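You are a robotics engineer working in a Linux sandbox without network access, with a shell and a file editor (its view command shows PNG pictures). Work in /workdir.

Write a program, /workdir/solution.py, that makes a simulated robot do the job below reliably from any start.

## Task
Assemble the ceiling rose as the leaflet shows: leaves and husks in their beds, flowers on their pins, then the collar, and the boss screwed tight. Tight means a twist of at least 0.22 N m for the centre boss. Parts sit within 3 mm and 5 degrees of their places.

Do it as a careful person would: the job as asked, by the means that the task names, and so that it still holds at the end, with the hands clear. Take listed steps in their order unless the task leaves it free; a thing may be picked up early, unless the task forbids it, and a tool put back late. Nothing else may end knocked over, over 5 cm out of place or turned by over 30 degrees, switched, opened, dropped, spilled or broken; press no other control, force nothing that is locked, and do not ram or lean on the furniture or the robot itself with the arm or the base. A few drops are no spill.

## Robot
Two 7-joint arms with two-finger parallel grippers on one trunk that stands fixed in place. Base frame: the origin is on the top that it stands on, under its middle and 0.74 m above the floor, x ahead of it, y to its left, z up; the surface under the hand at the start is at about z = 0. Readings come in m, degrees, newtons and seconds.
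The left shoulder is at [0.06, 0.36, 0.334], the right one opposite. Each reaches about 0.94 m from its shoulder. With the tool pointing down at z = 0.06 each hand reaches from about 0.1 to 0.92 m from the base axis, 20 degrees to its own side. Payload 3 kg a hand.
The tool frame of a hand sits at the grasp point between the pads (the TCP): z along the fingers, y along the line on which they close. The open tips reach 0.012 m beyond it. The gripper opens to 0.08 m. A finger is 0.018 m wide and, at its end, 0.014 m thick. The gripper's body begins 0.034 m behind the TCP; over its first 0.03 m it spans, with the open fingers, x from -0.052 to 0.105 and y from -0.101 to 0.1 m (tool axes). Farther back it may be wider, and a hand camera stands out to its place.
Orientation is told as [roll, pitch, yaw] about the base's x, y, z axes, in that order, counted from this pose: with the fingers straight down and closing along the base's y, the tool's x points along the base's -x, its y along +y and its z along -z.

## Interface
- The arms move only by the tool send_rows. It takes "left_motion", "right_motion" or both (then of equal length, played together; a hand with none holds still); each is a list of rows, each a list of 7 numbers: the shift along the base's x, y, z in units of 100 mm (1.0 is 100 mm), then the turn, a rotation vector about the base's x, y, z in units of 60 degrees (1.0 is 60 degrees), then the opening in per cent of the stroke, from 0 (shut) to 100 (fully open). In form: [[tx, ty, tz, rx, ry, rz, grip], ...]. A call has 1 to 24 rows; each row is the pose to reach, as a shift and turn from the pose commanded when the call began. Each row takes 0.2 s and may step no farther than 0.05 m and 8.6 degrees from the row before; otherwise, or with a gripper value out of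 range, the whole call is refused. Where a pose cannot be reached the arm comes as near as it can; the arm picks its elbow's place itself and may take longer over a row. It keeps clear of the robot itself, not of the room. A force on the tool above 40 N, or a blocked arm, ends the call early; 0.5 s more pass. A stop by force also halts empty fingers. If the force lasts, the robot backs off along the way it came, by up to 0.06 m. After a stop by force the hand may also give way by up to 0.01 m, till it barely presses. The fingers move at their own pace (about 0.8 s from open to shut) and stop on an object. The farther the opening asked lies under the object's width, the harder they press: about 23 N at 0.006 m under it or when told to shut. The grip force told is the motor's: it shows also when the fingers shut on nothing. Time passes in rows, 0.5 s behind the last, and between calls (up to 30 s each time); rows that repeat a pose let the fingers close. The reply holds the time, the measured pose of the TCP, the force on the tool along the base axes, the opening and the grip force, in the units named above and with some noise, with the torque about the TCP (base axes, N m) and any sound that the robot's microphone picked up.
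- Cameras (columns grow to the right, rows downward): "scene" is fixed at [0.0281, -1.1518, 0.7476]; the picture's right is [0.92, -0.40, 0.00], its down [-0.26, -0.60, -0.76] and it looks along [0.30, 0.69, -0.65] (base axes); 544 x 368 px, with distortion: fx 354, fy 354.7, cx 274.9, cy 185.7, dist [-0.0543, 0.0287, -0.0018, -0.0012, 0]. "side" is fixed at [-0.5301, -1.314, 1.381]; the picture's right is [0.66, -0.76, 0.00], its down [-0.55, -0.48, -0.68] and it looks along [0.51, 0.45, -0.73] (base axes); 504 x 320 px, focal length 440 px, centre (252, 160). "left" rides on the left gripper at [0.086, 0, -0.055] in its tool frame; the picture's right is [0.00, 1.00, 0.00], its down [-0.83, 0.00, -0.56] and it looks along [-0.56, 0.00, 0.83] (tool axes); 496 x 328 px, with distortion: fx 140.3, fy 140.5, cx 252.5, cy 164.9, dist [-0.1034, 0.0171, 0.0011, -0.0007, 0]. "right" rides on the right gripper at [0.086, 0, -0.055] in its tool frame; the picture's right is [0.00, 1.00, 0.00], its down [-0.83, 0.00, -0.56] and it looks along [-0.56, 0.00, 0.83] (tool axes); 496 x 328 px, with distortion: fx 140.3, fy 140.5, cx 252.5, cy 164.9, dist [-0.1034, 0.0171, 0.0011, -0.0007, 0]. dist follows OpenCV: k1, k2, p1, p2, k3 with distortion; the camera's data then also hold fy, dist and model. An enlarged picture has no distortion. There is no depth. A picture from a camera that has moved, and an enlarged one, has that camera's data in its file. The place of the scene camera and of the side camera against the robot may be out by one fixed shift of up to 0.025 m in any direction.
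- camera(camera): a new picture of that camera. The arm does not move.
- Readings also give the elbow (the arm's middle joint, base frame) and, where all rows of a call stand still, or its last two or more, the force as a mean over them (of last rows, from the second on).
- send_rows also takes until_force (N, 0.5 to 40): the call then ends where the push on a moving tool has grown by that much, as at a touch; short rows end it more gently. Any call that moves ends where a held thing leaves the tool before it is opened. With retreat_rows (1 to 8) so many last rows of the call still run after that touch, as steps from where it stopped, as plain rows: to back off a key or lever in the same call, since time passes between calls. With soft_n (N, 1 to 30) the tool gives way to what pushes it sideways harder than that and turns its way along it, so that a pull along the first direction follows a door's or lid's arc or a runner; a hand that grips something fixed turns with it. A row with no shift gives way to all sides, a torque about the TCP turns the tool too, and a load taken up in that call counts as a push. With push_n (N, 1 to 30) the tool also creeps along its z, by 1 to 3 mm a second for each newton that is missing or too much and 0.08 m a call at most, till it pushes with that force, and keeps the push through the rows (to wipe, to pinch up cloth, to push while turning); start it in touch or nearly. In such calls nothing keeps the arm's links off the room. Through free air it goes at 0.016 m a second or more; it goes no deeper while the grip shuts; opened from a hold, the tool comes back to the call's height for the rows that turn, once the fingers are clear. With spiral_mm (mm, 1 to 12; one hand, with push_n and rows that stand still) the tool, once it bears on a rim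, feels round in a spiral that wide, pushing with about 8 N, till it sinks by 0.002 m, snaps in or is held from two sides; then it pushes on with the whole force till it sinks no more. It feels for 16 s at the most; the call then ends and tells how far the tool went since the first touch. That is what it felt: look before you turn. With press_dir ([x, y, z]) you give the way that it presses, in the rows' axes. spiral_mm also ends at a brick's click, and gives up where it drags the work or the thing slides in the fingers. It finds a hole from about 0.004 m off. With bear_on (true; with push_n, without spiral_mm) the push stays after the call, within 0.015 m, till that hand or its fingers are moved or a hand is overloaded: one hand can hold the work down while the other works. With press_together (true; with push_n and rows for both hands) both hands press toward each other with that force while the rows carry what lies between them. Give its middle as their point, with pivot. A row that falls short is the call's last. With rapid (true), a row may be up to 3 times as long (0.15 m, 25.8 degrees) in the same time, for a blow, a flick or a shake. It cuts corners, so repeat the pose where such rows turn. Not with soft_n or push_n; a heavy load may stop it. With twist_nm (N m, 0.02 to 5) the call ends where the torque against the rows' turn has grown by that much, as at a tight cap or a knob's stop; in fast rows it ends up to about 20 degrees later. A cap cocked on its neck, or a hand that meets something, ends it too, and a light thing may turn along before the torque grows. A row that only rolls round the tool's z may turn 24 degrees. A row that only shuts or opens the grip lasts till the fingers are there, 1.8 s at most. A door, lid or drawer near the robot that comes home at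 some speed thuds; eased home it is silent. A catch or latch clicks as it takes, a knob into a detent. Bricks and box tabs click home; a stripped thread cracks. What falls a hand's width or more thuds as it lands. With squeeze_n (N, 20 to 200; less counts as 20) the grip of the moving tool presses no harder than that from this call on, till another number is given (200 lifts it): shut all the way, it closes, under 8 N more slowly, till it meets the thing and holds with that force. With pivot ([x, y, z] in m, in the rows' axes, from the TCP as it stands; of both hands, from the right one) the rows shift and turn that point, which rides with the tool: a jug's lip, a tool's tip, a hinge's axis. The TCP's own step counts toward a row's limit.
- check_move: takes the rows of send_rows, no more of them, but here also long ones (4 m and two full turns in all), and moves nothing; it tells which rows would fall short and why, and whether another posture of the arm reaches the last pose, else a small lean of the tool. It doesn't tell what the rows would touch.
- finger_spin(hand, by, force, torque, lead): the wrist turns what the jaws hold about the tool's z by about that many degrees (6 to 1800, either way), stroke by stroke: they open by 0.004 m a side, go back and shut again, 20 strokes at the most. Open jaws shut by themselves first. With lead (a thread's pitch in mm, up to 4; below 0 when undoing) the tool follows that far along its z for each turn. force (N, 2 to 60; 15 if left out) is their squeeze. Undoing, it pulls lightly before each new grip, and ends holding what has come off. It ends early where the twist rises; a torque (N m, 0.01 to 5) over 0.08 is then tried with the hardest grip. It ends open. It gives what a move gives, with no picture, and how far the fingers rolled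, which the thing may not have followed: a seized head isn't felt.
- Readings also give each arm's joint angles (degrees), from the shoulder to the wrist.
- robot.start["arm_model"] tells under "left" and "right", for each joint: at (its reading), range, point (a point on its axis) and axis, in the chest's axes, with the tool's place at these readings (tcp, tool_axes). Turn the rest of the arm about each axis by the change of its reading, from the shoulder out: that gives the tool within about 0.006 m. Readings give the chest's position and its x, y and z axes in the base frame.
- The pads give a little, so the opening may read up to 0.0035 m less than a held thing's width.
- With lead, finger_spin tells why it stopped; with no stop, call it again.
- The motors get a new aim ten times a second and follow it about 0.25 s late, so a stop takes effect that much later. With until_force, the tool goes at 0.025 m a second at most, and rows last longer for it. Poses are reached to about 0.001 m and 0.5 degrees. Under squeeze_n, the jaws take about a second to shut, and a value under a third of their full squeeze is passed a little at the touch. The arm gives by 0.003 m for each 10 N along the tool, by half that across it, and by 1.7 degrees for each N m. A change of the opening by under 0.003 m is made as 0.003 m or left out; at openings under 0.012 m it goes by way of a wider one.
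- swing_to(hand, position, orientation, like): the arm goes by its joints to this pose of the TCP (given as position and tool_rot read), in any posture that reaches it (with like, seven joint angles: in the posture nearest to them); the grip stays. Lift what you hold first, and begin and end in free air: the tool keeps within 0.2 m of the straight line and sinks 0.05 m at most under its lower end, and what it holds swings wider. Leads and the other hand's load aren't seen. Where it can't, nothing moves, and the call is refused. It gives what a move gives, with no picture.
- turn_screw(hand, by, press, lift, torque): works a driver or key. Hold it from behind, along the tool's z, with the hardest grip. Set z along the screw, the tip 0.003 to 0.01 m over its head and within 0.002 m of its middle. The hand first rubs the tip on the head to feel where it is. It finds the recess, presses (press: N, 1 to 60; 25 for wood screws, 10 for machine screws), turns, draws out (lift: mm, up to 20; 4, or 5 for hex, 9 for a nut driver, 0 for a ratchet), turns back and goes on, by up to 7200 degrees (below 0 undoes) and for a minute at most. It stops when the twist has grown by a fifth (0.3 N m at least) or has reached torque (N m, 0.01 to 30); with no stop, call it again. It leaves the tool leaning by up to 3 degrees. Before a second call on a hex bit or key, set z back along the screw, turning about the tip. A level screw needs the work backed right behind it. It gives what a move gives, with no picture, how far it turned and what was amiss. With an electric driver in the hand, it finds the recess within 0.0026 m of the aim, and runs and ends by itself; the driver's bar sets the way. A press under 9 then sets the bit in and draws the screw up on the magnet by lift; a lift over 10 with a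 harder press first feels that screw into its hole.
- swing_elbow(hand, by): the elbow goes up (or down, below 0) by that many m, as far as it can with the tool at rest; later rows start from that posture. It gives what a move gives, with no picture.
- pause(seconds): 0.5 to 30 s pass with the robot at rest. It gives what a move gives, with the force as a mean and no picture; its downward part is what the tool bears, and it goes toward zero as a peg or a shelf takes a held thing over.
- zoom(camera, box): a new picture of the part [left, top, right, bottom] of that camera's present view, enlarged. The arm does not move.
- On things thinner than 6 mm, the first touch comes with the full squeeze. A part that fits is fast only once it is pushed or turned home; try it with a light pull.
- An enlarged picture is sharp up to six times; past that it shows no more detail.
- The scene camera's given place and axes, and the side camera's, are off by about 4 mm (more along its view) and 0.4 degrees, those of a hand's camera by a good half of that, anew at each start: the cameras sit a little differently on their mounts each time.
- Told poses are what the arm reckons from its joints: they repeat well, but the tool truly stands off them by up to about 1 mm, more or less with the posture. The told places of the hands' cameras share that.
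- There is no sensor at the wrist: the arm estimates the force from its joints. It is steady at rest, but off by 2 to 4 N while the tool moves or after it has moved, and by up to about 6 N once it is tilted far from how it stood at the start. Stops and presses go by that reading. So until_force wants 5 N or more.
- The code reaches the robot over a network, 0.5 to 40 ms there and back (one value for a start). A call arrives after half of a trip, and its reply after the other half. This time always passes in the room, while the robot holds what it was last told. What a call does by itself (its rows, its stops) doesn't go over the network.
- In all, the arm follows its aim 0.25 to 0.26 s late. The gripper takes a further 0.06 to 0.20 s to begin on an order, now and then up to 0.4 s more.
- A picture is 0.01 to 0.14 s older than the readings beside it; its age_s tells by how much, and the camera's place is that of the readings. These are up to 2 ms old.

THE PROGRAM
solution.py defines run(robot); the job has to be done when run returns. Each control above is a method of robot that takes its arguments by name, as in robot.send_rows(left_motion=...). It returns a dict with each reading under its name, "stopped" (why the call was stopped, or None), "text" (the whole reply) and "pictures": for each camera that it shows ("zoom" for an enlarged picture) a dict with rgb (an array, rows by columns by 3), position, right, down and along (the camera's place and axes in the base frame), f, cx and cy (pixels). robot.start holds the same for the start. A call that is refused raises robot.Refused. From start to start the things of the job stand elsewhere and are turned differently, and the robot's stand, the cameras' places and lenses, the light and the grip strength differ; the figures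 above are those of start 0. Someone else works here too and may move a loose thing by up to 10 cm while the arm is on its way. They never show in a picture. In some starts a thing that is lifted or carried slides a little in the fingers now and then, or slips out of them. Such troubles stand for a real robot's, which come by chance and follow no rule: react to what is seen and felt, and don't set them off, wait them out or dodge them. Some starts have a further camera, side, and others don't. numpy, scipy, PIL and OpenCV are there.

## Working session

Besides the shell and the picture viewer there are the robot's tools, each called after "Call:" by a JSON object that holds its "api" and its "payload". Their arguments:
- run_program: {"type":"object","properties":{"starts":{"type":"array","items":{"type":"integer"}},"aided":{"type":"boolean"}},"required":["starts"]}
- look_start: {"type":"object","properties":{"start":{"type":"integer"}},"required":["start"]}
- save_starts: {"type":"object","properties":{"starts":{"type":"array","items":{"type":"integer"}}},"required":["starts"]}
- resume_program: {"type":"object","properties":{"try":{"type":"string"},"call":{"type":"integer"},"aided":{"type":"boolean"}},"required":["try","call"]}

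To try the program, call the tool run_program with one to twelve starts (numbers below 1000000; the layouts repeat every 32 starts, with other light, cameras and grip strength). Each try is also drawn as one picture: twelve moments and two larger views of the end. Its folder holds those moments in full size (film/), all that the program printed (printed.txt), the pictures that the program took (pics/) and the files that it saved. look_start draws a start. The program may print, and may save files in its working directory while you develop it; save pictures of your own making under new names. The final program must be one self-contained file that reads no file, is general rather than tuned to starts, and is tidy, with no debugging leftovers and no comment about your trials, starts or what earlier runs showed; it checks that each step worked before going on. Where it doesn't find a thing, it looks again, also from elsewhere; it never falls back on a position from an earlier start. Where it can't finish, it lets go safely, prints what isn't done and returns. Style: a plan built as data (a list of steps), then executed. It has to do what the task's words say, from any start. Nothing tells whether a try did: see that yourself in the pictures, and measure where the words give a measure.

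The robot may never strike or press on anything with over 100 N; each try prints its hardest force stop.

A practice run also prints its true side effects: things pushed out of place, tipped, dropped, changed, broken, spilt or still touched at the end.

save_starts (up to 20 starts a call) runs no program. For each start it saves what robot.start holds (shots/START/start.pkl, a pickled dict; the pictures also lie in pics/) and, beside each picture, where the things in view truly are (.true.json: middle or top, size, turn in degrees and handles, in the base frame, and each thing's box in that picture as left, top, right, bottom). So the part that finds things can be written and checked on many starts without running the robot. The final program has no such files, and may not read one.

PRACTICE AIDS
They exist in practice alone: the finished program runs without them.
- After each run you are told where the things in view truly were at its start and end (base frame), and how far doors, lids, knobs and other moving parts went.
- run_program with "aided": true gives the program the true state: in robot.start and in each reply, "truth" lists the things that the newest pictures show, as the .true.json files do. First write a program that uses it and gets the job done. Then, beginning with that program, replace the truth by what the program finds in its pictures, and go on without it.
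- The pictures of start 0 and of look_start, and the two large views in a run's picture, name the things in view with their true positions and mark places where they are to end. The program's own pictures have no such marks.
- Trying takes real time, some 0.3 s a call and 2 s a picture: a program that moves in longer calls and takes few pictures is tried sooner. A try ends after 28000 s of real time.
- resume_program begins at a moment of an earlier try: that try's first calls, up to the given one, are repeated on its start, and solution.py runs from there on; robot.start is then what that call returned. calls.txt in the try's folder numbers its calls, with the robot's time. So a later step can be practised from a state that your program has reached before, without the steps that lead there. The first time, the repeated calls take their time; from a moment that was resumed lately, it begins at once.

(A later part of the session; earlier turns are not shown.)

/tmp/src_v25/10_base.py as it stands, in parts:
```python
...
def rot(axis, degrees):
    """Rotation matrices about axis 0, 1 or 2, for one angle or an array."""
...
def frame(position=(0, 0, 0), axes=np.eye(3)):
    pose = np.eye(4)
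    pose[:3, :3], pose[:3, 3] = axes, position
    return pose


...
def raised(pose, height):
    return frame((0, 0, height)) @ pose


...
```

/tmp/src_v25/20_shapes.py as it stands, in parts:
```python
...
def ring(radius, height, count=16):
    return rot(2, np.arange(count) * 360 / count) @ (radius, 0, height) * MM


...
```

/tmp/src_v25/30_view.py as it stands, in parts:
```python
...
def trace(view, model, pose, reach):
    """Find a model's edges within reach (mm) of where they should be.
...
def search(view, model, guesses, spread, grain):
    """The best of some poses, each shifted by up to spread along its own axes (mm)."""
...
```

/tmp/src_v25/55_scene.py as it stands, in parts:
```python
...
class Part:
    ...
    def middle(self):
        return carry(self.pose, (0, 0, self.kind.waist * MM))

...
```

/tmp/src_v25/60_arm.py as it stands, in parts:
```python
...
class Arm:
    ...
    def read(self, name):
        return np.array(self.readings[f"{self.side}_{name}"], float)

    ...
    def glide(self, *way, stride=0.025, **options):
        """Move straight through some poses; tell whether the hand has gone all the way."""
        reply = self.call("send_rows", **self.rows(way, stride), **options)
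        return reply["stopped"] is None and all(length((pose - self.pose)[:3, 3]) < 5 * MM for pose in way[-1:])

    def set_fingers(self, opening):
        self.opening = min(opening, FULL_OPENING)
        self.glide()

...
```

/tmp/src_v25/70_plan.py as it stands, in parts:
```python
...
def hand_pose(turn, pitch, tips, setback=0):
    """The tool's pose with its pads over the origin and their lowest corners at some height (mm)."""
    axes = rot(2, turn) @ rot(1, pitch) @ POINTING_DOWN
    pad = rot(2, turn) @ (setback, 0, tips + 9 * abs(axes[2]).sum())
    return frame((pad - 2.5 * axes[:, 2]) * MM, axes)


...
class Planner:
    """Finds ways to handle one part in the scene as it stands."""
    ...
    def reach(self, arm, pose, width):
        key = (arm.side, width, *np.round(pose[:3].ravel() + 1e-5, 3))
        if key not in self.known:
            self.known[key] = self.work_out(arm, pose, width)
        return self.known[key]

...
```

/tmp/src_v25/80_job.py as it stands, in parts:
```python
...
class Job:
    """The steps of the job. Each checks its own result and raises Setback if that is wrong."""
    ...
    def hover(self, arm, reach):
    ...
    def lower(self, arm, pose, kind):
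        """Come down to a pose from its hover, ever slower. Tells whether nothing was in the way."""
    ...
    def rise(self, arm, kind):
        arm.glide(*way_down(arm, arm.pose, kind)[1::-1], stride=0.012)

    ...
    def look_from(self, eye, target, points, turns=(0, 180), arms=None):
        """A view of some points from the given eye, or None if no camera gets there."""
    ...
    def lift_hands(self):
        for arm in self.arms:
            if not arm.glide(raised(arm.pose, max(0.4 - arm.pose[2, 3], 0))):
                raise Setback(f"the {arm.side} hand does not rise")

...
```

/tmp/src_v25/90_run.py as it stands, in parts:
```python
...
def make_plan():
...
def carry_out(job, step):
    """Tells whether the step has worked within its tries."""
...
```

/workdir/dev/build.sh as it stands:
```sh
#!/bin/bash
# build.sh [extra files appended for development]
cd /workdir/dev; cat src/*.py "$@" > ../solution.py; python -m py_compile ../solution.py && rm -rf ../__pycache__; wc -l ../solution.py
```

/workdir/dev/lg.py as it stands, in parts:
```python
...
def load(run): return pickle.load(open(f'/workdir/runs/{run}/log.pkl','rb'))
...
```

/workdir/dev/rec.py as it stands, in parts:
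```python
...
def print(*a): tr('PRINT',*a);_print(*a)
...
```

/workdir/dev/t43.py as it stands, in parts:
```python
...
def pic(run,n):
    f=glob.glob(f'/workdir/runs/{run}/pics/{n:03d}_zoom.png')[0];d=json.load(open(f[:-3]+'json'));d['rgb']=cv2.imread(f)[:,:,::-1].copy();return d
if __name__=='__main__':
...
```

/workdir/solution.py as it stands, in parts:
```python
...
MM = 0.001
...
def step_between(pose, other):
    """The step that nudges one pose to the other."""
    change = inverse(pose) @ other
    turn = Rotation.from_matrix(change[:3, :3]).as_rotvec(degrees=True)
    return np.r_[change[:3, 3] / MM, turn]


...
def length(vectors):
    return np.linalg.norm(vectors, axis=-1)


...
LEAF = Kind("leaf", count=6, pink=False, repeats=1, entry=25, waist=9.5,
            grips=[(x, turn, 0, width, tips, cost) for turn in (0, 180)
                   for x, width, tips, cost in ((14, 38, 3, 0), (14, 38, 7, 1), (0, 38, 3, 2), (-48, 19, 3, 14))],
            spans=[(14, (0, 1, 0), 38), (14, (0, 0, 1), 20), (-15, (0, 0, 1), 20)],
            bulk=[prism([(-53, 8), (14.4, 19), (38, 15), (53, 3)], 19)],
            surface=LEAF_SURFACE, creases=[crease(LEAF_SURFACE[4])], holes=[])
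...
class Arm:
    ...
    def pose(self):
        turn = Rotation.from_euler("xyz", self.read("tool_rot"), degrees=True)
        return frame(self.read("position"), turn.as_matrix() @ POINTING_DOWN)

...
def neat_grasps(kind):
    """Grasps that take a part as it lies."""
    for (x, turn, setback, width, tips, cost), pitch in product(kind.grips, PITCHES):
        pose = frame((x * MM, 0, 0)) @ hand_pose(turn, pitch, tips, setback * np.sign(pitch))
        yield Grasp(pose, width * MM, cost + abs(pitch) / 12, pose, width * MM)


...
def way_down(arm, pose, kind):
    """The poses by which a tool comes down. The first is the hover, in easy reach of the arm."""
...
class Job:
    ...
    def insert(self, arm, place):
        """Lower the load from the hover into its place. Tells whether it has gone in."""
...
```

```bash
cd /workdir/dev; cat exp16.py; for f in /workdir/runs/03[1-3]_*/printed.txt; do echo $f; cut -c1-170 $f | head -24; done
```

```text
def _run(robot):
    job=Job(robot)
    for s in make_plan()[:7]: carry_out(job,s)
    rng=np.random.default_rng(int(robot.start['pictures']['left']['rgb'].sum()));sc=job.scene;n=0
    for _ in range(300):
        if n>=18: break
        kind=[LEAF,LEAF,LEAF,HUSK][rng.integers(4)]
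        ps=[p for p in sc.loose if p.kind is kind and not p.askew() and .27<p.pose[0,3]<.52]
        if not ps: continue
        part=ps[rng.integers(len(ps))];pl=Planner(sc,part,job.mishaps)
        G=list(neat_grasps(kind));g=G[rng.integers(len(G))];stem=g.pose[0,3]<-.03;pitch=abs(np.degrees(np.arcsin(g.pose[2,0])))
        if not stem and pitch<25: continue
        turn=lambda g:round((heading(g.onset[:,1])-heading(g.pose[:,1])+180)%360-180)
        G=[h for h in rough_grasps(part,[g]) if (abs(turn(h))<=15 if stem else abs(turn(h))>=30)]
        G=list(pl.roomy(part,[G[rng.integers(len(G))]])) if G else []
        rs=[(pl.reach(a,part.pose@G[0].onset,G[0].span),a) for a in job.arms] if G else []
        rs=[r for r in rs if r[0]]
        if not rs: continue
        r,arm=min(rs,key=lambda r:r[0].cost);g=G[0];n+=1
        tr('TRIAL',kind.name,'x',round(g.pose[0,3]/MM),'z',round(g.pose[2,3]/MM),'pitch',round(np.degrees(np.arcsin(g.pose[2,0]))),'pointing',round(g.pose[0,2],1),'turn',turn(g),'span',round(g.span/MM),'w',round(g.width/MM))
        try:
            job.pick(Move(arm,part,g,None,r,0));job.set_aside(arm)
        except Setback as e:
            tr('PRINT',e)
            if isinstance(e,Lost): job.trail=e.spot
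            carry_out(job,Step('put',Job.put_down))
            if job.lacking(): carry_out(job,Step('seek',Job.seek))
/workdir/runs/031_start200/printed.txt
[([0.183, 0.455, 0.01], 133.0)] 0.0736 0.1 [-0.7, 0.2, 2.8]
[([0.183, 0.455, 0.01], 133.0)] 0.0676 0.1 [-0.7, 0.2, 2.7]
[([0.183, 0.453, 0.01], 135.0)] 0.0616 0.0 [-0.7, 0.1, 2.8]
[([0.182, 0.451, 0.01], 136.0)] 0.0556 0.0 [-0.6, 0.2, 2.9]
[([0.181, 0.451, 0.01], 141.0)] 0.0488 0.1 [-0.7, 0.1, 2.8]
[([0.178, 0.454, 0.01], 151.0)] 0.0432 0.1 [-0.6, 0.1, 2.8]
[([0.17, 0.46, 0.01], 178.0)] 0.0362 0.0 [-0.7, 0.1, 2.7]
[([0.155, 0.46, 0.01], 179.0)] 0.0304 0.0 [-0.7, 0.1, 2.7]
[([0.121, 0.457, 0.01], -174.0)] 0.0244 0.1 [-0.7, 0.1, 2.7]
[([0.075, 0.458, 0.01], -178.0)] 0.0 26.8 [-0.7, 0.1, 2.7]
/workdir/runs/032_start200/printed.txt
{'name': 'long plaster leaf', 'centre': [0.183, 0.455, 0.01], 'size': [0.106, 0.038, 0.019], 'yaw': 133.0, 'tilt': 0, 'foot_top_z': [0.0, 0.019]}
14 0 7 moved [0. 0. 0.] gap 36.4 38.9 lifted z 0.039 [0.106, 0.038, 0.019] [-0.9  0.4  0. ]
4 0 7 moved [0. 0. 0.] gap 36.8 38.8 lifted z 0.039 [0.106, 0.038, 0.019] [-0.9  0.4  0. ]
-10 0 7 moved [0.4 0.9 0. ] gap 31.8 39.0 lifted z 0.04 [0.106, 0.038, 0.019] [0.4 0.9 0. ]
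-10 0 2 moved [0.4 0.9 0. ] gap 31.8 39.2 lifted z 0.04 [0.106, 0.038, 0.019] [0.4 0.9 0. ]
-10 30 2 moved [0. 0. 0.] gap 31.8 39.4 lifted z 0.039 [0.106, 0.038, 0.019] [-0.9  0.4  0. ]
-10 52 2 moved [-0.5  1.3 -1. ] gap 32.199999999999996 38.8 lifted z 0.039 [0.106, 0.038, 0.019] [-0.5  1.3 -1. ]
8 52 7 moved [0. 0. 0.] gap 36.0 38.8 lifted z 0.04 [0.106, 0.038, 0.019] [0. 0. 0.]
8 52 2 moved [0. 0. 0.] gap 36.8 38.8 lifted z 0.04 [0.106, 0.038, 0.019] [0. 0. 0.]
20 52 7 moved [-0.6  1.3  0. ] gap 36.2 39.5 lifted z 0.039 [0.106, 0.038, 0.019] [0.4 0.9 0. ]
26 52 7 moved [-40.7  -7.3  15. ] gap 0.0 30.7 lifted z 0.01 [0.106, 0.038, 0.019] [-40.7  -7.3  15. ]
26 0 7 moved [0. 0. 1.] gap 35.6 39.0 lifted z 0.04 [0.106, 0.038, 0.019] [-0.8  0.6  1. ]
-42 0 2 moved [0. 0. 0.] gap 21.6 39.2 lifted z 0.039 [0.106, 0.038, 0.019] [-0.8  0.6  0. ]
-42 52 2 moved [ 0.  0. -1.] gap 0.0 30.1 lifted z 0.01 [0.106, 0.038, 0.019] [ 0.  0. -1.]
38 0 7 moved [-0.8  0.6  0. ] gap 31.2 39.1 lifted z 0.039 [0.106, 0.038, 0.019] [-0.8  0.6  0. ]
42 0 2 moved [0. 0. 1.] gap 30.4 38.9 lifted z 0.039 [0.106, 0.038, 0.019] [0. 0. 0.]
/workdir/runs/033_start104/printed.txt
/workdir/runs/033_start200/printed.txt
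/workdir/runs/033_start40/printed.txt
/workdir/runs/033_start8/printed.txt
```

```bash
cd /workdir/dev; cat exp15.py; cat lg.py | head -40; export OMP_NUM_THREADS=1; python - <<'E'
import pickle,numpy as np,sys
sys.path.insert(0,'/workdir'); sys.dont_write_bytecode=True
from solution import *
L=pickle.load(open('/workdir/runs/037_start217/log.pkl','rb'))
class A: pass
for i in [54,59,64,69]:
    e=L[i];a=A();a.side=e['side']
    P=[p for n,p in e['loose'] if n=='leaf'][0]
    d=[(length(step_between(way_down(a,P@g.pose,LEAF)[0],e['tool'])),(g.pose[:3,3]/MM).round(1)) for g in neat_grasps(LEAF)]
    print(i,min(d,key=lambda x:x[0]),[(t['centre'],t['yaw']) for t in e['truth'] if 'leaf' in t['name'] and t['centre'][2]<.02])
E
sed -n 232,246p /workdir/runs/037_start217/calls.txt
```

```text
np.set_printoptions(suppress=True,precision=1,linewidth=200)
def run(robot):
    job=Job(robot);job.lift_hands();sc=job.scene;out=[]
    def truth(): return robot.camera(camera='left')['truth']
    T=robot.start['truth'];P=lambda t:frame((*t['centre'][:2],0),rot(2,t['yaw']))
    sc.plate=P([t for t in T if 'backplate' in t['name']][0]);sc.leaflet=frame((.522,sc.plate[1,3],0))
    arm=job.arms[0];home=np.array([.40,.52,0]);st=dict(at=home)
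    def near():
        t=min([t for t in truth() if 'plaster leaf' in t['name']],key=lambda t:length(t['centre']-st['at']));st['at']=np.array(t['centre']);return t
    rng=np.random.default_rng(int(robot.start['pictures']['left']['rgb'].sum()))
    t=min([t for t in T if 'plaster leaf' in t['name']],key=lambda t:length(t['centre']-home))
    n=0
    for _ in range(200):
        if n>=26: break
        x,pitch,tips,turn,shift=[rng.choice(a) for a in ((14,14,14,0,-20,-40,32),(0,30,42,52,52,60),(3,3,3,7),(0,15,-15,30,-30,45,-45),(0,6,-6))]
        if tips==7: x=14
        part=Part(LEAF,P(t));pl=Planner(sc,part,[])
        best=None
        for tn in (0,180):
            g=frame((x*MM,0,0))@hand_pose(tn,pitch,tips);axes=rot(2,turn)@g[:3,:3];on=frame(g[:3,3]+shift*MM*axes[:,1],axes)
            seen=carry(inverse(on),LEAF.corners+(0,0,LEAF.waist*MM));span=2*abs(seen[length(seen[:,::2])<.04,1]).max()
            r=span<.074 and pl.reach(arm,part.pose@on,span)
            if r and (not best or r.cost<best[0].cost): best=r,g
        if not best: continue
        r,g=best;n+=1
        try:
            job.hover(arm,r);t=near()
            if apart(P(t),part.pose)>.002: continue
            arm.set_fingers(r.opening);down=job.lower(arm,r.way[-1],LEAF);dz=(arm.pose-r.way[-1])[2,3]/MM;arm.set_fingers(0)
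            gap=arm.read('finger_gap')/MM;due=arm.pose@inverse(g)
            arm.glide(raised(arm.pose,.04));t=near()
            out.append(f"x {x:3d} pitch {pitch:2d} tips {tips} turn {turn:3d} shift {shift:2d} way {'AB'[int(g[1,1]<0)]} down {int(down)} {dz:.0f} gap {gap:.1f} {arm.read('finger_gap')/MM:.1f} z {t['centre'][2]} tilt {t['tilt']} off {step_between(due,P(t))[[0,1,5]]}")
            if gap>5:
                sh=(home-st['at'])*(1,1,0)
                arm.glide(frame(sh)@arm.pose);arm.glide(raised(arm.pose,-.04),stride=.005,until_force=8);st['at']=home
            arm.set_fingers(.06);job.rise(arm,LEAF);t=near()
        except Setback as e: out.append(str(e))
        open('out.txt','w').write('\n'.join(out)+'\n')
import sys;sys.path.insert(0,'/workdir/dev')
from kin import *
def load(run): return pickle.load(open(f'/workdir/runs/{run}/log.pkl','rb'))
def mont(ims,cols,out,labels=None,scale=1):
    ims=[cv2.resize(np.ascontiguousarray(i[:,:,::-1]),None,fx=scale,fy=scale,interpolation=cv2.INTER_CUBIC if scale>1 else cv2.INTER_AREA) for i in ims]
    if labels:
        for i,l in zip(ims,labels): cv2.putText(i,str(l),(3,14),0,0.45,(0,255,0),1)
    H=max(i.shape[0] for i in ims);W=max(i.shape[1] for i in ims)
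    ims=[np.pad(i,((0,H-i.shape[0]),(0,W-i.shape[1]),(0,0))) for i in ims]
    while len(ims)%cols: ims.append(np.zeros_like(ims[0]))
    cv2.imwrite('/workdir/view/'+out+'.png',np.vstack([np.hstack(ims[i:i+cols]) for i in range(0,len(ims),cols)]))
def ray(pic,u,v):
    return np.array(pic['along'])+(u-pic['cx'])/pic['f']*np.array(pic['right'])+(v-pic['cy'])/pic['f']*np.array(pic['down'])
def back(pic,u,v,z):
    r=ray(pic,u,v);return pic['position']+r*(z-pic['position'][2])/r[2]
def tri(obs):
    A=np.zeros((3,3));b=np.zeros(3)
    for pic,u,v in obs:
        r=ray(pic,u,v);r=r/np.linalg.norm(r);M=np.eye(3)-np.outer(r,r);A+=M;b+=M@pic['position']
    return np.linalg.solve(A,b)
def mounted(pic,m):
    A=np.stack([pic['right'],pic['down'],pic['along']],1);B=A@Rot.from_rotvec(m[3:]*1e-3).as_matrix()
    return dict(pic,position=pic['position']+A@m[:3]*1e-3,right=B[:,0],down=B[:,1],along=B[:,2])
54 (np.float64(0.43434083846875177), array([-1.7,  0. , 17.6])) [([0.241, 0.382, 0.01], 127.0)]
59 (np.float64(1.1046711366351645), array([-1.7,  0. , 17.6])) [([0.229, 0.399, 0.01], 131.0)]
64 (np.float64(56.03284534760439), array([12.3,  0. , 17.6])) [([0.159, 0.484, 0.01], 130.0)]
69 (np.float64(0.40364636431686934), array([-50. ,   0. ,  17.2])) [([0.168, 0.482, 0.01], 149.0)]
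232 380.5 s send_rows
233 380.5 s check_move
234 382.7 s send_rows
235 385.2 s send_rows
236 387.9 s send_rows
237 389.5 s send_rows
238 390.7 s send_rows
239 393.8 s send_rows
240 395.5 s swing_to
241 396.6 s send_rows
242 396.6 s zoom
243 398.6 s swing_to
244 399.3 s send_rows
245 399.3 s zoom
246 403.9 s swing_to
```

```bash
cd /workdir/dev; cat > exp17.py <<'E'

np.set_printoptions(suppress=True,precision=1,linewidth=200)
def run(robot):
    job=Job(robot);job.lift_hands();sc=job.scene;out=[]
    T=robot.start['truth'];P=lambda t:frame((*t['centre'][:2],0),rot(2,t['yaw']))
    for s in make_plan()[1:3]: carry_out(job,s)
    arm=job.arms[0 if sc.plate[1,3]>-.2 else 1]
    def truth(): return robot.camera(camera=arm.side)['truth']
    job.look_from((.35,sc.plate[1,3]+.3,.45),(.35,sc.plate[1,3]+.3,0),ring(100,0)+(.35,sc.plate[1,3]+.3,0),arms=[arm])
    T=[t for t in truth() if 'plaster leaf' in t['name']]
    sc.loose=[Part(LEAF,P(t)) for t in T]
    rng=np.random.default_rng(1)
    trials=list(product((0,6,10,14),(42,56),(0,180)))*2
    for x,pitch,tn in trials:
        best=None
        for part in sc.loose:
            g=frame((x*MM,0,0))@hand_pose(tn,pitch,3);r=Planner(sc,part,job.mishaps).reach(arm,part.pose@g,.038)
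            if r and (not best or r.cost<best[0].cost): best=r,g,part
        if not best: out.append(f'x {x} pitch {pitch} {tn} unreachable');continue
        r,g,part=best
        near=lambda:min([t for t in truth() if 'plaster leaf' in t['name'] and all(p is part or length(p.middle()-t['centre'])>.01 for p in sc.loose)],key=lambda t:length(t['centre']-part.middle()))
        try:
            job.hover(arm,r)
            err=rng.normal(0,1,3)*(1,1,0)
            arm.set_fingers(r.opening);down=job.lower(arm,frame(err*MM)@r.way[-1],LEAF);arm.set_fingers(0)
            gap=arm.read('finger_gap')/MM
            arm.glide(raised(arm.pose,.03));t=near()
            out.append(f"x {x:3d} pitch {pitch:2d} {'stem' if g[0,2]>0 else 'tip '} err {part.pose[:3,:3].T@err} down {int(down)} gap {gap:.1f} {arm.read('finger_gap')/MM:.1f} z {t['centre'][2]} tilt {t['tilt']} off {step_between(part.pose,P(t))[[0,1,5]]}")
            if gap>5: arm.glide(raised(arm.pose,-.03),stride=.005,until_force=8)
            arm.set_fingers(.05);job.rise(arm,LEAF);part.pose=P(near())
        except (Setback,ValueError) as e: out.append(str(e))
        open('out.txt','w').write('\n'.join(out)+'\n')
E
./build.sh exp17.py
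```

```text
2027 ../solution.py
```

Call:
{"api": "run_program", "payload": {"starts": [217,200,35,18], "aided": true}}

```text
start 217: the program ran to its end; ended at 287 s after 201 calls; force stops 0; side effects: none; picture: runs/038_start217/film.png
truly, at the start (base frame, m): rose backplate middle [0.327, 0.076, 0.041], turned -95.0 degrees; long plaster leaf middle [0.247, 0.286, 0.01], turned 6.0 degrees; small plaster husk middle [0.099, -0.036, 0.011], turned -169.0 degrees; plaster flower middle [0.42, -0.135, 0.008], turned 41.0 degrees; long plaster leaf middle [0.241, 0.382, 0.01], turned 127.0 degrees; small plaster husk middle [0.342, -0.367, 0.011], turned 18.0 degrees; plaster flower middle [0.266, -0.188, 0.008], turned 16.0 degrees; long plaster leaf middle [0.265, 0.518, 0.01], turned 168.0 degrees; small plaster husk middle [0.41, -0.343, 0.011], turned 9.0 degrees; plaster flower middle [0.351, -0.254, 0.008], turned -173.0 degrees; long plaster leaf middle [0.415, 0.288, 0.01], turned 9.0 degrees; small plaster husk middle [0.432, -0.272, 0.011], turned 47.0 degrees; plaster flower middle [0.433, -0.204, 0.008], turned -13.0 degrees; long plaster leaf middle [0.436, 0.356, 0.01], turned -3.0 degrees; small plaster husk middle [0.13, -0.168, 0.011], turned 130.0 degrees; plaster flower middle [0.336, -0.165, 0.008], turned 102.0 degrees
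truly, at the end (base frame, m): rose backplate middle [0.327, 0.076, 0.041], turned -95.0 degrees; long plaster leaf middle [0.247, 0.283, 0.01], turned 4.0 degrees; small plaster husk middle [0.099, -0.036, 0.011], turned -169.0 degrees; plaster flower middle [0.42, -0.135, 0.008], turned 41.0 degrees; long plaster leaf middle [0.183, 0.457, 0.01], turned 130.0 degrees; small plaster husk middle [0.342, -0.367, 0.011], turned 18.0 degrees; plaster flower middle [0.266, -0.188, 0.008], turned 16.0 degrees; long plaster leaf middle [0.16, 0.55, 0.01], turned 163.0 degrees; small plaster husk middle [0.41, -0.343, 0.011], turned 9.0 degrees; plaster flower middle [0.351, -0.254, 0.008], turned -173.0 degrees; long plaster leaf middle [0.415, 0.288, 0.01], turned 9.0 degrees; small plaster husk middle [0.432, -0.272, 0.011], turned 47.0 degrees; plaster flower middle [0.433, -0.204, 0.008], turned -13.0 degrees; long plaster leaf middle [0.436, 0.356, 0.01], turned -3.0 degrees; small plaster husk middle [0.13, -0.168, 0.011], turned 130.0 degrees; plaster flower middle [0.336, -0.165, 0.008], turned 102.0 degrees

start 200: the program ran to its end; ended at 316 s after 214 calls; force stops 0; side effects: none; picture: runs/038_start200/film.png
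truly, at the start (base frame, m): rose backplate middle [0.355, 0.185, 0.041], turned -90.0 degrees; long plaster leaf middle [0.183, 0.455, 0.01], turned 133.0 degrees; small plaster husk middle [0.536, -0.113, 0.011], turned -19.0 degrees; plaster flower middle [0.652, -0.095, 0.008], turned 83.0 degrees; long plaster leaf middle [0.248, 0.651, 0.01], turned -166.0 degrees; small plaster husk middle [0.353, -0.126, 0.011], turned -58.0 degrees; plaster flower middle [0.254, -0.173, 0.008], turned -34.0 degrees; long plaster leaf middle [0.229, 0.564, 0.01], turned 5.0 degrees; small plaster husk middle [0.569, -0.193, 0.011], turned 134.0 degrees; plaster flower middle [0.404, -0.045, 0.008], turned 153.0 degrees; long plaster leaf middle [0.386, 0.495, 0.01], turned -68.0 degrees; small plaster husk middle [0.141, 0.017, 0.011], turned -155.0 degrees; plaster flower middle [0.468, -0.01, 0.008], turned -40.0 degrees; long plaster leaf middle [0.558, 0.617, 0.01], turned -46.0 degrees; small plaster husk middle [0.479, -0.126, 0.011], turned 4.0 degrees; plaster flower middle [0.326, -0.067, 0.008], turned -73.0 degrees
truly, at the end (base frame, m): rose backplate middle [0.355, 0.185, 0.041], turned -90.0 degrees; long plaster leaf middle [0.183, 0.455, 0.01], turned 133.0 degrees; small plaster husk middle [0.536, -0.113, 0.011], turned -19.0 degrees; plaster flower middle [0.652, -0.095, 0.008], turned 83.0 degrees; long plaster leaf middle [0.248, 0.651, 0.01], turned -166.0 degrees; small plaster husk middle [0.353, -0.126, 0.011], turned -58.0 degrees; plaster flower middle [0.254, -0.173, 0.008], turned -34.0 degrees; long plaster leaf middle [0.229, 0.564, 0.01], turned 4.0 degrees; small plaster husk middle [0.569, -0.193, 0.011], turned 134.0 degrees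; plaster flower middle [0.404, -0.045, 0.008], turned 153.0 degrees; long plaster leaf middle [0.457, 0.34, 0.01], turned -66.0 degrees; small plaster husk middle [0.141, 0.017, 0.011], turned -155.0 degrees; plaster flower middle [0.468, -0.01, 0.008], turned -40.0 degrees; long plaster leaf middle [0.558, 0.617, 0.01], turned -46.0 degrees; small plaster husk middle [0.479, -0.126, 0.011], turned 4.0 degrees; plaster flower middle [0.326, -0.067, 0.008], turned -73.0 degrees

start 35: the program ran to its end; ended at 214 s after 146 calls; force stops 0; side effects: none; picture: runs/038_start35/film.png
truly, at the start (base frame, m): rose backplate middle [0.331, 0.051, 0.041], turned -177.0 degrees; long plaster leaf middle [0.246, 0.364, 0.01], turned -150.0 degrees; small plaster husk middle [0.195, -0.239, 0.011], turned -164.0 degrees; plaster flower middle [0.365, -0.149, 0.008], turned -172.0 degrees; long plaster leaf middle [0.448, 0.551, 0.01], turned -172.0 degrees; small plaster husk middle [0.667, -0.246, 0.011], turned -146.0 degrees; plaster flower middle [0.087, -0.235, 0.008], turned -78.0 degrees; long plaster leaf middle [0.199, 0.488, 0.01], turned -35.0 degrees; small plaster husk middle [0.175, -0.168, 0.011], turned 64.0 degrees; plaster flower middle [0.296, -0.183, 0.008], turned -177.0 degrees; long plaster leaf middle [0.409, 0.282, 0.01], turned -8.0 degrees; small plaster husk middle [0.584, -0.267, 0.011], turned -120.0 degrees; plaster flower middle [0.572, -0.153, 0.008], turned -110.0 degrees; long plaster leaf middle [0.39, 0.374, 0.01], turned 180.0 degrees; small plaster husk middle [0.49, -0.154, 0.011], turned 107.0 degrees; plaster flower middle [0.174, -0.313, 0.008], turned 71.0 degrees
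truly, at the end (base frame, m): rose backplate middle [0.331, 0.051, 0.041], turned -177.0 degrees; long plaster leaf middle [0.237, 0.368, 0.01], turned -139.0 degrees; small plaster husk middle [0.195, -0.239, 0.011], turned -164.0 degrees; plaster flower middle [0.365, -0.149, 0.008], turned -172.0 degrees; long plaster leaf middle [0.448, 0.551, 0.01], turned -172.0 degrees; small plaster husk middle [0.667, -0.246, 0.011], turned -146.0 degrees; plaster flower middle [0.087, -0.235, 0.008], turned -78.0 degrees; long plaster leaf middle [0.198, 0.488, 0.01], turned -36.0 degrees; small plaster husk middle [0.175, -0.168, 0.011], turned 64.0 degrees; plaster flower middle [0.296, -0.183, 0.008], turned -177.0 degrees; long plaster leaf middle [0.409, 0.282, 0.01], turned -8.0 degrees; small plaster husk middle [0.584, -0.267, 0.011], turned -120.0 degrees; plaster flower middle [0.572, -0.153, 0.008], turned -110.0 degrees; long plaster leaf middle [0.303, 0.367, 0.01], turned -167.0 degrees; small plaster husk middle [0.49, -0.154, 0.011], turned 107.0 degrees; plaster flower middle [0.174, -0.313, 0.008], turned 71.0 degrees

start 18: the program ran to its end; ended at 184 s after 124 calls; force stops 0; side effects: none; picture: runs/038_start18/film.png
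truly, at the start (base frame, m): rose backplate middle [0.298, -0.234, 0.041], turned -1.0 degrees; long plaster leaf middle [0.311, 0.035, 0.01], turned -136.0 degrees; small plaster husk middle [0.339, -0.681, 0.011], turned -149.0 degrees; plaster flower middle [0.385, -0.474, 0.008], turned 133.0 degrees; long plaster leaf middle [0.124, 0.074, 0.01], turned -53.0 degrees; small plaster husk middle [0.488, -0.29, 0.011], turned 98.0 degrees; plaster flower middle [0.233, -0.71, 0.008], turned 104.0 degrees; long plaster leaf middle [0.229, 0.156, 0.01], turned -99.0 degrees; small plaster husk middle [0.144, -0.652, 0.011], turned 166.0 degrees; plaster flower middle [0.458, -0.62, 0.008], turned -82.0 degrees; long plaster leaf middle [0.454, -0.017, 0.01], turned 11.0 degrees; small plaster husk middle [0.517, -0.405, 0.011], turned 18.0 degrees; plaster flower middle [0.283, -0.434, 0.008], turned 123.0 degrees; long plaster leaf middle [0.431, 0.071, 0.01], turned 0.0 degrees; small plaster husk middle [0.469, -0.483, 0.011], turned -111.0 degrees; plaster flower middle [0.46, -0.553, 0.008], turned -1.0 degrees
truly, at the end (base frame, m): rose backplate middle [0.298, -0.234, 0.041], turned -1.0 degrees; long plaster leaf middle [0.188, -0.059, 0.01], turned -149.0 degrees; small plaster husk middle [0.339, -0.681, 0.011], turned -149.0 degrees; plaster flower middle [0.385, -0.474, 0.008], turned 133.0 degrees; long plaster leaf middle [0.124, 0.074, 0.01], turned -53.0 degrees; small plaster husk middle [0.488, -0.29, 0.011], turned 98.0 degrees; plaster flower middle [0.233, -0.71, 0.008], turned 104.0 degrees; long plaster leaf middle [0.229, 0.156, 0.01], turned -99.0 degrees; small plaster husk middle [0.144, -0.652, 0.011], turned 166.0 degrees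; plaster flower middle [0.458, -0.62, 0.008], turned -82.0 degrees; long plaster leaf middle [0.454, -0.017, 0.01], turned 11.0 degrees; small plaster husk middle [0.517, -0.405, 0.011], turned 18.0 degrees; plaster flower middle [0.283, -0.434, 0.008], turned 123.0 degrees; long plaster leaf middle [0.431, 0.071, 0.01], turned 0.0 degrees; small plaster husk middle [0.469, -0.483, 0.011], turned -111.0 degrees; plaster flower middle [0.46, -0.553, 0.008], turned -1.0 degrees
```

```bash
cd /workdir; cp /tmp/solution_v25.py solution.py; for s in 217 200 35 18; do echo == $s; sort runs/038_start$s/out.txt | sed 's/err \[[^]]*\] down 1 //' | cut -c1-120; done
```

```text
== 217
x   0 pitch 42 stem gap 0.0 0.0 z 0.01 tilt 0 off [109.4  -9.5  -5. ]
x   0 pitch 42 stem gap 0.0 0.0 z 0.01 tilt 0 off [95.   6.7  5. ]
x   0 pitch 42 tip  gap 34.2 34.2 z 0.04 tilt 0 off [-0.1 -1.  -1. ]
x   0 pitch 42 tip  gap 35.1 35.1 z 0.04 tilt 0 off [0.1 1.  0. ]
x   6 pitch 42 stem gap 36.4 36.4 z 0.04 tilt 0 off [ 0.  0. -1.]
x   6 pitch 42 tip  gap 36.5 36.5 z 0.039 tilt 0 off [-1.1 -0.9 -1. ]
x   6 pitch 42 tip  gap 36.5 36.5 z 0.04 tilt 0 off [0. 0. 1.]
x  10 pitch 42 stem gap 36.5 36.5 z 0.04 tilt 0 off [ 0.  0. -1.]
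x  10 pitch 42 tip  gap 36.7 36.7 z 0.039 tilt 0 off [0. 0. 0.]
x  10 pitch 42 tip  gap 36.8 36.8 z 0.04 tilt 0 off [-1.   0.1  0. ]
x  14 pitch 42 stem gap 36.7 36.7 z 0.039 tilt 0 off [-0.6 -0.8  0. ]
x  14 pitch 42 tip  gap 36.8 36.8 z 0.039 tilt 0 off [-1.2 -1.9 -1. ]
x  14 pitch 42 tip  gap 36.8 36.8 z 0.04 tilt 0 off [0. 0. 0.]
x 0 pitch 56 0 unreachable
x 0 pitch 56 0 unreachable
x 0 pitch 56 180 unreachable
x 0 pitch 56 180 unreachable
x 10 pitch 42 180 unreachable
x 10 pitch 56 0 unreachable
x 10 pitch 56 0 unreachable
x 10 pitch 56 180 unreachable
x 10 pitch 56 180 unreachable
x 14 pitch 56 0 unreachable
x 14 pitch 56 180 unreachable
x 6 pitch 42 180 unreachable
x 6 pitch 56 0 unreachable
x 6 pitch 56 0 unreachable
x 6 pitch 56 180 unreachable
x 6 pitch 56 180 unreachable
== 200
x   0 pitch 42 stem gap 0.0 0.0 z 0.01 tilt 0 off [86.8 -2.3 -2. ]
x   0 pitch 42 stem gap 0.0 0.0 z 0.01 tilt 0 off [83.4  0.8  2. ]
x   0 pitch 42 tip  gap 33.8 33.8 z 0.039 tilt 0 off [-0.1 -1.  -1. ]
x   0 pitch 42 tip  gap 35.2 35.2 z 0.04 tilt 0 off [0.1 1.  0. ]
x   6 pitch 42 stem gap 36.2 36.2 z 0.039 tilt 0 off [-0.5  1.3  0. ]
x   6 pitch 42 tip  gap 36.6 36.6 z 0.039 tilt 0 off [-1.1 -0.9 -1. ]
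x   6 pitch 42 tip  gap 36.6 36.6 z 0.039 tilt 0 off [0. 0. 1.]
x  10 pitch 42 stem gap 36.4 36.4 z 0.039 tilt 0 off [0. 0. 1.]
x  10 pitch 42 tip  gap 36.6 36.6 z 0.039 tilt 0 off [ 1.  -0.1  0. ]
x  10 pitch 42 tip  gap 36.8 36.8 z 0.039 tilt 0 off [-1.   0.1  1. ]
x  14 pitch 42 stem gap 36.6 36.6 z 0.039 tilt 0 off [-0.7  0.7  0. ]
x  14 pitch 42 stem gap 36.8 36.8 z 0.039 tilt 0 off [0.4 0.9 1. ]
x  14 pitch 42 tip  gap 36.8 36.8 z 0.039 tilt 0 off [-0.1 -1.  -1. ]
x  14 pitch 42 tip  gap 36.8 36.8 z 0.039 tilt 0 off [0. 0. 0.]
x 0 pitch 56 0 unreachable
x 0 pitch 56 0 unreachable
x 0 pitch 56 180 unreachable
x 0 pitch 56 180 unreachable
x 10 pitch 42 180 unreachable
x 10 pitch 56 0 unreachable
x 10 pitch 56 0 unreachable
x 10 pitch 56 180 unreachable
x 10 pitch 56 180 unreachable
x 14 pitch 56 0 unreachable
x 14 pitch 56 180 unreachable
x 6 pitch 42 180 unreachable
x 6 pitch 56 0 unreachable
x 6 pitch 56 0 unreachable
x 6 pitch 56 180 unreachable
x 6 pitch 56 180 unreachable
== 35
x   0 pitch 42 stem gap 0.0 0.0 z 0.01 tilt 0 off [87.  7. 13.]
x   0 pitch 42 tip  gap 34.5 34.5 z 0.039 tilt 0 off [0. 0. 0.]
x   0 pitch 42 tip  gap 35.0 35.0 z 0.04 tilt 0 off [-0.6  0.8  0. ]
x   6 pitch 42 tip  gap 36.5 36.5 z 0.039 tilt 0 off [-0.8 -0.6  0. ]
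x   6 pitch 42 tip  gap 36.3 36.3 z 0.039 tilt 0 off [0. 0. 0.]
x  10 pitch 42 tip  gap 36.5 36.5 z 0.04 tilt 0 off [-0.6  0.8  0. ]
x  10 pitch 42 tip  gap 36.5 36.5 z 0.039 tilt 0 off [0. 0. 0.]
x  14 pitch 42 tip  gap 36.7 36.7 z 0.039 tilt 0 off [ 0.6 -0.8  0. ]
x  14 pitch 42 tip  gap 36.7 36.7 z 0.04 tilt 0 off [-1.3 -3.4 -1. ]
x 0 pitch 42 180 unreachable
x 0 pitch 56 0 unreachable
x 0 pitch 56 0 unreachable
x 0 pitch 56 180 unreachable
x 0 pitch 56 180 unreachable
x 10 pitch 42 180 unreachable
x 10 pitch 42 180 unreachable
x 10 pitch 56 0 unreachable
x 10 pitch 56 0 unreachable
x 10 pitch 56 180 unreachable
x 10 pitch 56 180 unreachable
x 14 pitch 42 180 unreachable
x 14 pitch 56 0 unreachable
x 14 pitch 56 180 unreachable
x 6 pitch 42 180 unreachable
x 6 pitch 42 180 unreachable
x 6 pitch 56 0 unreachable
x 6 pitch 56 0 unreachable
x 6 pitch 56 180 unreachable
x 6 pitch 56 180 unreachable
== 18
x   0 pitch 42 stem gap 0.0 0.0 z 0.01 tilt 0 off [83.4  2.5 -5. ]
x   0 pitch 42 stem gap 0.0 0.0 z 0.01 tilt 0 off [72.2 -4.4 -6. ]
x   6 pitch 42 stem gap 36.2 36.2 z 0.039 tilt 0 off [ 0.2 -1.4 -1. ]
x   6 pitch 42 stem gap 36.2 36.2 z 0.04 tilt 0 off [-0.9  0.5  1. ]
x  10 pitch 42 stem gap 36.5 36.5 z 0.039 tilt 0 off [ 0.8 -0.6 -1. ]
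x  10 pitch 42 stem gap 36.5 36.5 z 0.039 tilt 0 off [-0.8  0.5  0. ]
x  14 pitch 42 stem gap 36.7 36.7 z 0.04 tilt 0 off [0. 0. 0.]
x  14 pitch 42 stem gap 36.7 36.7 z 0.039 tilt 0 off [ 0.3 -1.4 -1. ]
x 0 pitch 42 0 unreachable
x 0 pitch 42 0 unreachable
x 0 pitch 56 0 unreachable
x 0 pitch 56 0 unreachable
x 0 pitch 56 180 unreachable
x 0 pitch 56 180 unreachable
x 10 pitch 42 0 unreachable
x 10 pitch 42 0 unreachable
x 10 pitch 56 0 unreachable
x 10 pitch 56 0 unreachable
x 10 pitch 56 180 unreachable
x 10 pitch 56 180 unreachable
x 14 pitch 42 0 unreachable
x 14 pitch 42 0 unreachable
x 14 pitch 56 0 unreachable
x 14 pitch 56 180 unreachable
x 6 pitch 42 0 unreachable
x 6 pitch 42 0 unreachable
x 6 pitch 56 0 unreachable
x 6 pitch 56 0 unreachable
x 6 pitch 56 180 unreachable
x 6 pitch 56 180 unreachable
```

```bash
cd /workdir/dev; export OMP_NUM_THREADS=1; cat > gripstat.py <<'E'
import glob,re,pickle,numpy as np,sys
from collections import defaultdict
S=defaultdict(list)
for f in sorted(glob.glob('/workdir/runs/0[2-9]*/trace.txt')):
    T=open(f).read().split('\n'); cur=None;L=None
    for i,l in enumerate(T):
        m=re.search(r'== (\w+) (\w+) \[(.*?)\].* pitch (-?\d+) (.*)cost',l)
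        if m: cur=dict(k=m[1],pitch=int(m[4]),tag=m[5].strip(),p=None); continue
        if not cur or cur['k']=='leaf': continue
        m=re.search(r' part p(\d+)',l)
        if m: cur['p']=int(m[1])
        m=re.search(r' shut ([\d.]+) ',l)
        if m and cur['p'] is not None:
            if L is None:
                try: L=pickle.load(open(f.replace('trace.txt','log.pkl'),'rb'))
                except Exception: break
            t=L[cur['p']]['tool'];tips=round((t[2,3]*1000-105-9*abs(t[2,:3]).sum()+2.5*t[2,2])/1.5)*1.5
            S[cur['k'],abs(cur['pitch'])//20*20,tips,cur['tag'][:5]].append(round(float(m[1])));cur=None
from collections import Counter
for k in sorted(S): print(k,dict(Counter(S[k])))
E
python gripstat.py; grep -B3 -A3 "passed its limit" /workdir/runs/025_start103/trace.txt /workdir/runs/009_start27/trace.txt -h | cut -c1-170; awk '$2>893 && $2<909' /workdir/runs/037_start212/calls.txt; cat plantest.py
```

```text
('boss', 0, 9.0, '') {36: 19, 37: 2, 35: 2}
('boss', 0, 10.5, '') {36: 7}
('boss', 20, 9.0, '') {36: 11, 35: 3}
('collar', 0, 9.0, '') {39: 2, 38: 3}
('collar', 0, 10.5, '') {40: 10, 39: 4, 38: 19}
('collar', 20, 9.0, '') {38: 2}
('collar', 20, 10.5, '') {38: 6, 40: 1, 37: 1, 39: 1}
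('flower', 0, 3.0, '') {31: 25, 32: 8, 29: 1}
('flower', 0, 4.5, '') {32: 7, 31: 9, 30: 1}
('flower', 0, 6.0, '') {31: 16, 32: 12, 0: 1, 30: 2}
('flower', 0, 7.5, '') {31: 55, 32: 32, 30: 20, 0: 2}
('flower', 20, 3.0, '') {31: 7, 32: 4, 30: 3}
('flower', 20, 4.5, '') {31: 3, 30: 2, 32: 2}
('flower', 20, 6.0, '') {31: 2, 30: 3, 29: 1, 32: 1}
('flower', 20, 7.5, '') {32: 11, 30: 7, 31: 15, 0: 3, 29: 1}
('flower', 20, 9.0, '') {29: 2}
('flower', 20, 10.5, '') {29: 1, 30: 2}
('flower', 40, 3.0, '') {32: 1, 30: 4, 31: 1}
('flower', 40, 6.0, '') {32: 3, 30: 1}
('flower', 40, 7.5, '') {32: 8, 31: 3, 30: 9, 0: 1}
('flower', 40, 10.5, '') {32: 3, 30: 1}
('flower', 60, 9.0, '') {32: 4, 30: 2}
('flower', 60, 10.5, '') {32: 4, 30: 1}
('husk', 0, 6.0, '') {18: 34}
('husk', 0, 7.5, '') {18: 153}
('husk', 0, 9.0, '') {18: 1}
('husk', 0, 10.5, '') {37: 5}
('husk', 20, 6.0, '') {18: 11}
('husk', 20, 7.5, '') {18: 57}
('husk', 20, 7.5, 'ROUGH') {18: 2}
('husk', 20, 10.5, '') {37: 1}
('husk', 20, 10.5, 'ROUGH') {38: 1}
('husk', 40, 6.0, '') {18: 1}
('husk', 40, 6.0, 'ROUGH') {18: 1}
('husk', 40, 7.5, '') {18: 10, 17: 2}
('husk', 40, 7.5, 'ROUGH') {18: 3, 17: 1}
('husk', 40, 9.0, '') {37: 6}
('husk', 40, 10.5, '') {37: 44}
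869s #550 == collar right [ 133.7 -567.9] -> [ 331.2 -335.3   41.5] pitch 30   cost 6.7
874s #553  part p119 [ 2.  -1.   0.4]
884s #558  lower True [ 0.1  0.4 -0.1] F [ 1.7 -1.1 -0.1]
884s #559 send_rows stopped in row 1 (right hand): the force on the tool passed its limit at 40 N (the readings are []
885s #559  shut 36.7 41.5
892s #563  plate p120 [-1.4  0.5 -0.  -0. ]
892s #564  load p121 True [ 0.6  0.5  1.7  3.2  0.7 -5.5] gap 36.7
--
268s #167  lower True [-0.4 -0.1 -0.5] F [ 1.1 -1.2  1.1]
275s #172  plate p41 [ 0.5  0.6 -0.2 -0.1]
275s #173  load p42 [ 2.  -2.6  0.9  0.1 -0.4 11.9] gap 36.5
278s #176 send_rows stopped in row 12 (left hand): the force on the tool passed its limit at 40 N (the readings are from after the stop); the commanded pose is now the me
281s #176  lower False [-0.3 -0.   6.8] F [0.  2.2 4. ]
281s #177  load p43 [  0.5   1.7  -0.7  -0.1  -0.2 -12.3] gap 36.5
281s #178 send_rows None ['stops so far: 1, the hardest at 40 N']
573 894.8 s swing_to
574 895.7 s send_rows
575 895.7 s zoom
576 895.9 s zoom
577 896.1 s check_move
578 898.0 s send_rows
579 900.1 s send_rows
580 902.7 s send_rows
581 902.7 s zoom
582 903.8 s send_rows
583 906.5 s send_rows
584 907.6 s send_rows
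585 907.7 s zoom
import os,time
from dv import *
def places(): return [s.details[0] for s in make_plan() if s.action is Job.fit_part]
KN={'long plaster leaf':LEAF,'small plaster husk':HUSK,'plaster flower':FLOWER}
def real(run):
    if run.isdigit():
        os.chdir('/workdir');from l2 import things
        T=things(int(run));sc=Scene();P=lambda t:frame((*t['centre'][:2],0),rot(2,t['yaw']))
        sc.plate=P([t for t in T if 'backplate' in t['name']][0]);sc.loose=[Part(KN[t['name']],P(t)) for t in T if t['name'] in KN]
        sc.leaflet=frame((.522,sc.plate[1,3]+.04,0));return sc
    f=f'/workdir/runs/{run}/scene.pkl'
    if not os.path.exists(f):
        L=[e for e in load(run) if ('look_over' in e['tag'] or 'overviews' in e['tag'])][:8];job=Job.__new__(Job);job.scene=sc=scene_of(L[0])
        for e in L: job.note_parts(rv(e))
        pickle.dump(dict(plate=sc.plate,leaflet=sc.leaflet,loose=[(p.kind.name,p.pose) for p in sc.loose],filled=[]),open(f,'wb'))
    return scene_of(pickle.load(open(f,'rb')))
pitch=lambda p:f'{np.degrees(np.arcsin(p[2,0])):.0f}'
def mkjob(sc):
    job=Job.__new__(Job);job.scene=sc;job.arms=[Arm(None,s,{}) for s in SIDES];job.mishaps=[];job.survey=lambda:0;return job
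def simulate(sc):
    out=[];job=mkjob(sc)
    for pl in places():
        for _ in range(6):
            t=time.time()
            try: m=job.choose(pl)
            except Setback:
                ps=[p for p in sc.loose if p.kind is pl.kind];out+=['NO '+pl.kind.name+str([(p.pose[:2,3]/MM).astype(int) for p in ps])]*bool(ps);ps and sc.forget(ps[0]);break
            p=m.part;at=f'{p.kind.name[0]}{(p.pose[:2,3]/MM).astype(int)}{m.arm.side[0]}';t=f'({time.time()-t:.0f}s)'
            if m.goal[2,3]<MM: p.pose=m.goal;out+=[f"R{at}{pitch(m.grasp.pose)}{step_between(m.grasp.pose,m.grasp.onset).round() if m.grasp.onset is not m.grasp.pose else ''}:{m.cost:.0f}"+t]
            else:
                sc.forget(p);out+=[f"{at}{pitch(m.grasp.pose)}:{m.cost:.0f}"+t]*int(m.cost>12);break
        sc.filled.append(pl)
    return ' '.join(out)
if __name__=='__main__':
  for s in sys.argv[1:]:
    t=time.time();sc=real(s);print(s,[sum(p.kind is k for p in sc.loose) for k in KINDS],((sc.leaflet-sc.plate)[:2,3]/MM).round(),simulate(sc),f'{time.time()-t:.0f}s',flush=True)
```

```bash
cd /workdir/runs; for f in 0[2-9]*/trace.txt; do grep -v "head pan" $f | grep -B4 -A2 -h "flower has escaped" | grep -v "^--" | grep "==\|lower\|STRAY" | sed "s/^/${f%%/*} /" | cut -c1-150; done | head -40; for r in 035_start217 035_start218 036_start223; do echo $r; ls $r/pics | grep png | sed 's/_zoom.png//' | tr '\n' ' '; echo; done
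```

```text
022_start25 895s #595 == flower left [ 513.9 -256.9] -> [451.   65.4  21.5] pitch 0   cost 5.7
022_start25 910s #603  lower True [0.2 0.  0.1] F [ 0.1 -2.5  0.5]
022_start25 915s #606 PRINT fit flower 6: a flower has escaped the fingers
022_start25 931s #619  STRAY p128 3 flower [ 457.8 -239.9   20. ] -> [ 459.2 -239.8    8. ] tilt 0 merit 0.76
022_start25 931s #619 == flower left [ 459.4 -240.2] -> [451.   65.4  21.5] pitch 0   cost 4.7
022_start35 1075s #713  lower True [ 0.4 -0.5 24.8] F [-3.1  0.4 -0.1]
022_start35 1080s #716 PRINT fit flower 6: a flower has escaped the fingers
022_start35 1098s #730  STRAY p143 3 flower [  88.2 -235.1   20. ] -> [  86.4 -235.3    8. ] tilt 0 merit 0.84
022_start35 1098s #730 == flower right [  85.  -235.6] -> [ 480.  -151.7    0. ] pitch 52   cost 16.3
025_start100 905s #565 == flower right [ 139.1 -643.8] -> [ 222.1 -342.9   21.5] pitch 42   cost 11.1
025_start100 921s #573  lower True [ 0.2 -0.2  0.1] F [0.1 0.2 0.2]
025_start100 927s #576 PRINT fit flower 4: a flower has escaped the fingers
025_start100 939s #588  STRAY p117 3 flower [ 226.6 -633.5   20. ] -> [ 226.6 -631.     8. ] tilt 0 merit 0.73
025_start100 939s #588 == flower right [ 224.9 -631.7] -> [ 222.1 -342.9   21.5] pitch 42   cost 11.1
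027_start114 746s #486 == flower right [ 459.6 -551.8] -> [ 193.4 -169.9   21.5] pitch 30   cost 8.2
027_start114 762s #494  lower True [-0.  -0.1 -0.9] F [ 1.3 -0.5  1.4]
027_start114 768s #497 PRINT fit flower 3: a flower has escaped the fingers
027_start114 781s #510  STRAY p103 3 flower [ 495.2 -463.6   20. ] -> [ 498.4 -462.8    8. ] tilt 0 merit 0.71
027_start114 781s #510 == flower right [ 497.6 -462.7] -> [ 193.4 -169.9   21.5] pitch 30   cost 8.3
027_start119 1142s #720 == flower left [ 399.8 -250.9] -> [ 293.7 -117.4   21.5] pitch 0   cost 4.9
027_start119 1160s #729  lower True [ 0.1  0.6 -0.5] F [ 1.  -0.1  0.8]
027_start119 1165s #732 PRINT fit flower 5: a flower has escaped the fingers
027_start24 689s #446 == flower left [120.  -29.3] -> [211.  104.3  21.5] pitch -20   cost 13.8
027_start24 709s #455  lower True [ 0.3  0.2 -0.3] F [-0.5  0.7 -0.9]
027_start24 714s #458 PRINT fit flower 3: a flower has escaped the fingers
027_start24 734s #473  STRAY p100 3 flower [203.6 -49.6  20. ] -> [205.4 -49.8   8. ] tilt 0 merit 0.66
027_start99 797s #508 == flower left [ 297.2 -183.8] -> [324.3 172.1  21.5] pitch 0   cost 6.1
027_start99 810s #516  lower True [ 0.1  0.3 -0.1] F [-0.1 -0.5  0.7]
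027_start99 816s #519 PRINT fit flower 2: a flower has escaped the fingers
027_start99 840s #536  STRAY p107 3 flower [ 244.7 -112.9   20. ] -> [ 245.5 -112.3   17. ] tilt 84 merit 0.12
035_start217
000_left.png 000_right.png 000_scene.png 000_side.png 009 016 020 024 028 031 035 039 042 050 054 057 061 065 069 074 081 084 088 091 098 101 105 108 112 123 124 130 134 141 153 154 159 164 167 179 180 185 189 194 205 206 211 216 219 231 232 237 242 245 257 260 263 266 273 287 290 293 296 300 311 314 318 321 325 331 342 345 348 351 355 363 377 380 383 387 398 399 404 408 412 424 425 430 434 437 448 449 454 458 461 471 472 478 482 485 495 496 501 505 512 522 523 528 532 537 545 562 573 574 579 583 587 598 599 604 608 614 624 625 631 635 639 649 650 655 660 664 674 675 680 684 687 697 698 704 709 712 723 724 729 733 736 741 754 757 760 763 766 777 778 783 788 791 801 802 808 812 815 837 842 844 
035_start218
000_left.png 000_right.png 000_scene.png 000_side.png 007 011 015 022 026 029 033 037 040 048 052 056 059 063 067 071 074 078 081 085 092 095 098 102 105 117 118 124 128 133 145 146 151 156 160 172 173 178 183 186 197 198 203 208 212 224 225 230 235 240 248 263 273 274 280 284 288 299 300 305 309 310 316 320 323 334 335 340 344 349 360 361 367 371 374 384 385 391 395 398 408 409 415 419 420 425 429 432 441 455 465 466 471 475 478 489 490 495 499 502 515 518 521 524 528 539 540 545 549 552 563 564 569 573 579 590 591 596 600 603 613 614 620 624 627 638 639 644 648 651 656 667 668 673 677 681 694 697 700 703 706 717 718 724 728 734 757 761 764 
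036_start223
000_left.png 000_right.png 000_scene.png 000_side.png 009 016 020 023 027 030 034 038 041 049 053 056 060 064 068 073 080 083 090 094 097 100 104 107 110 122 123 129 133 137 148 149 155 159 164 185 186 193 194 200 204 208 219 220 225 229 233 245 246 251 255 259 270 274 277 280 284 292 305 308 311 315 325 326 332 336 342 353 354 359 363 368 378 379 384 388 395 406 407 413 417 421 432 433 438 442 448 459 460 465 469 473 482 494 504 505 511 515 519 529 530 536 540 546 556 557 562 567 570 580 581 586 590 594 604 605 610 614 618 629 630 635 639 642 652 653 658 663 666 669 679 680 685 689 692 703 704 709 713 719 741 745 747 
```

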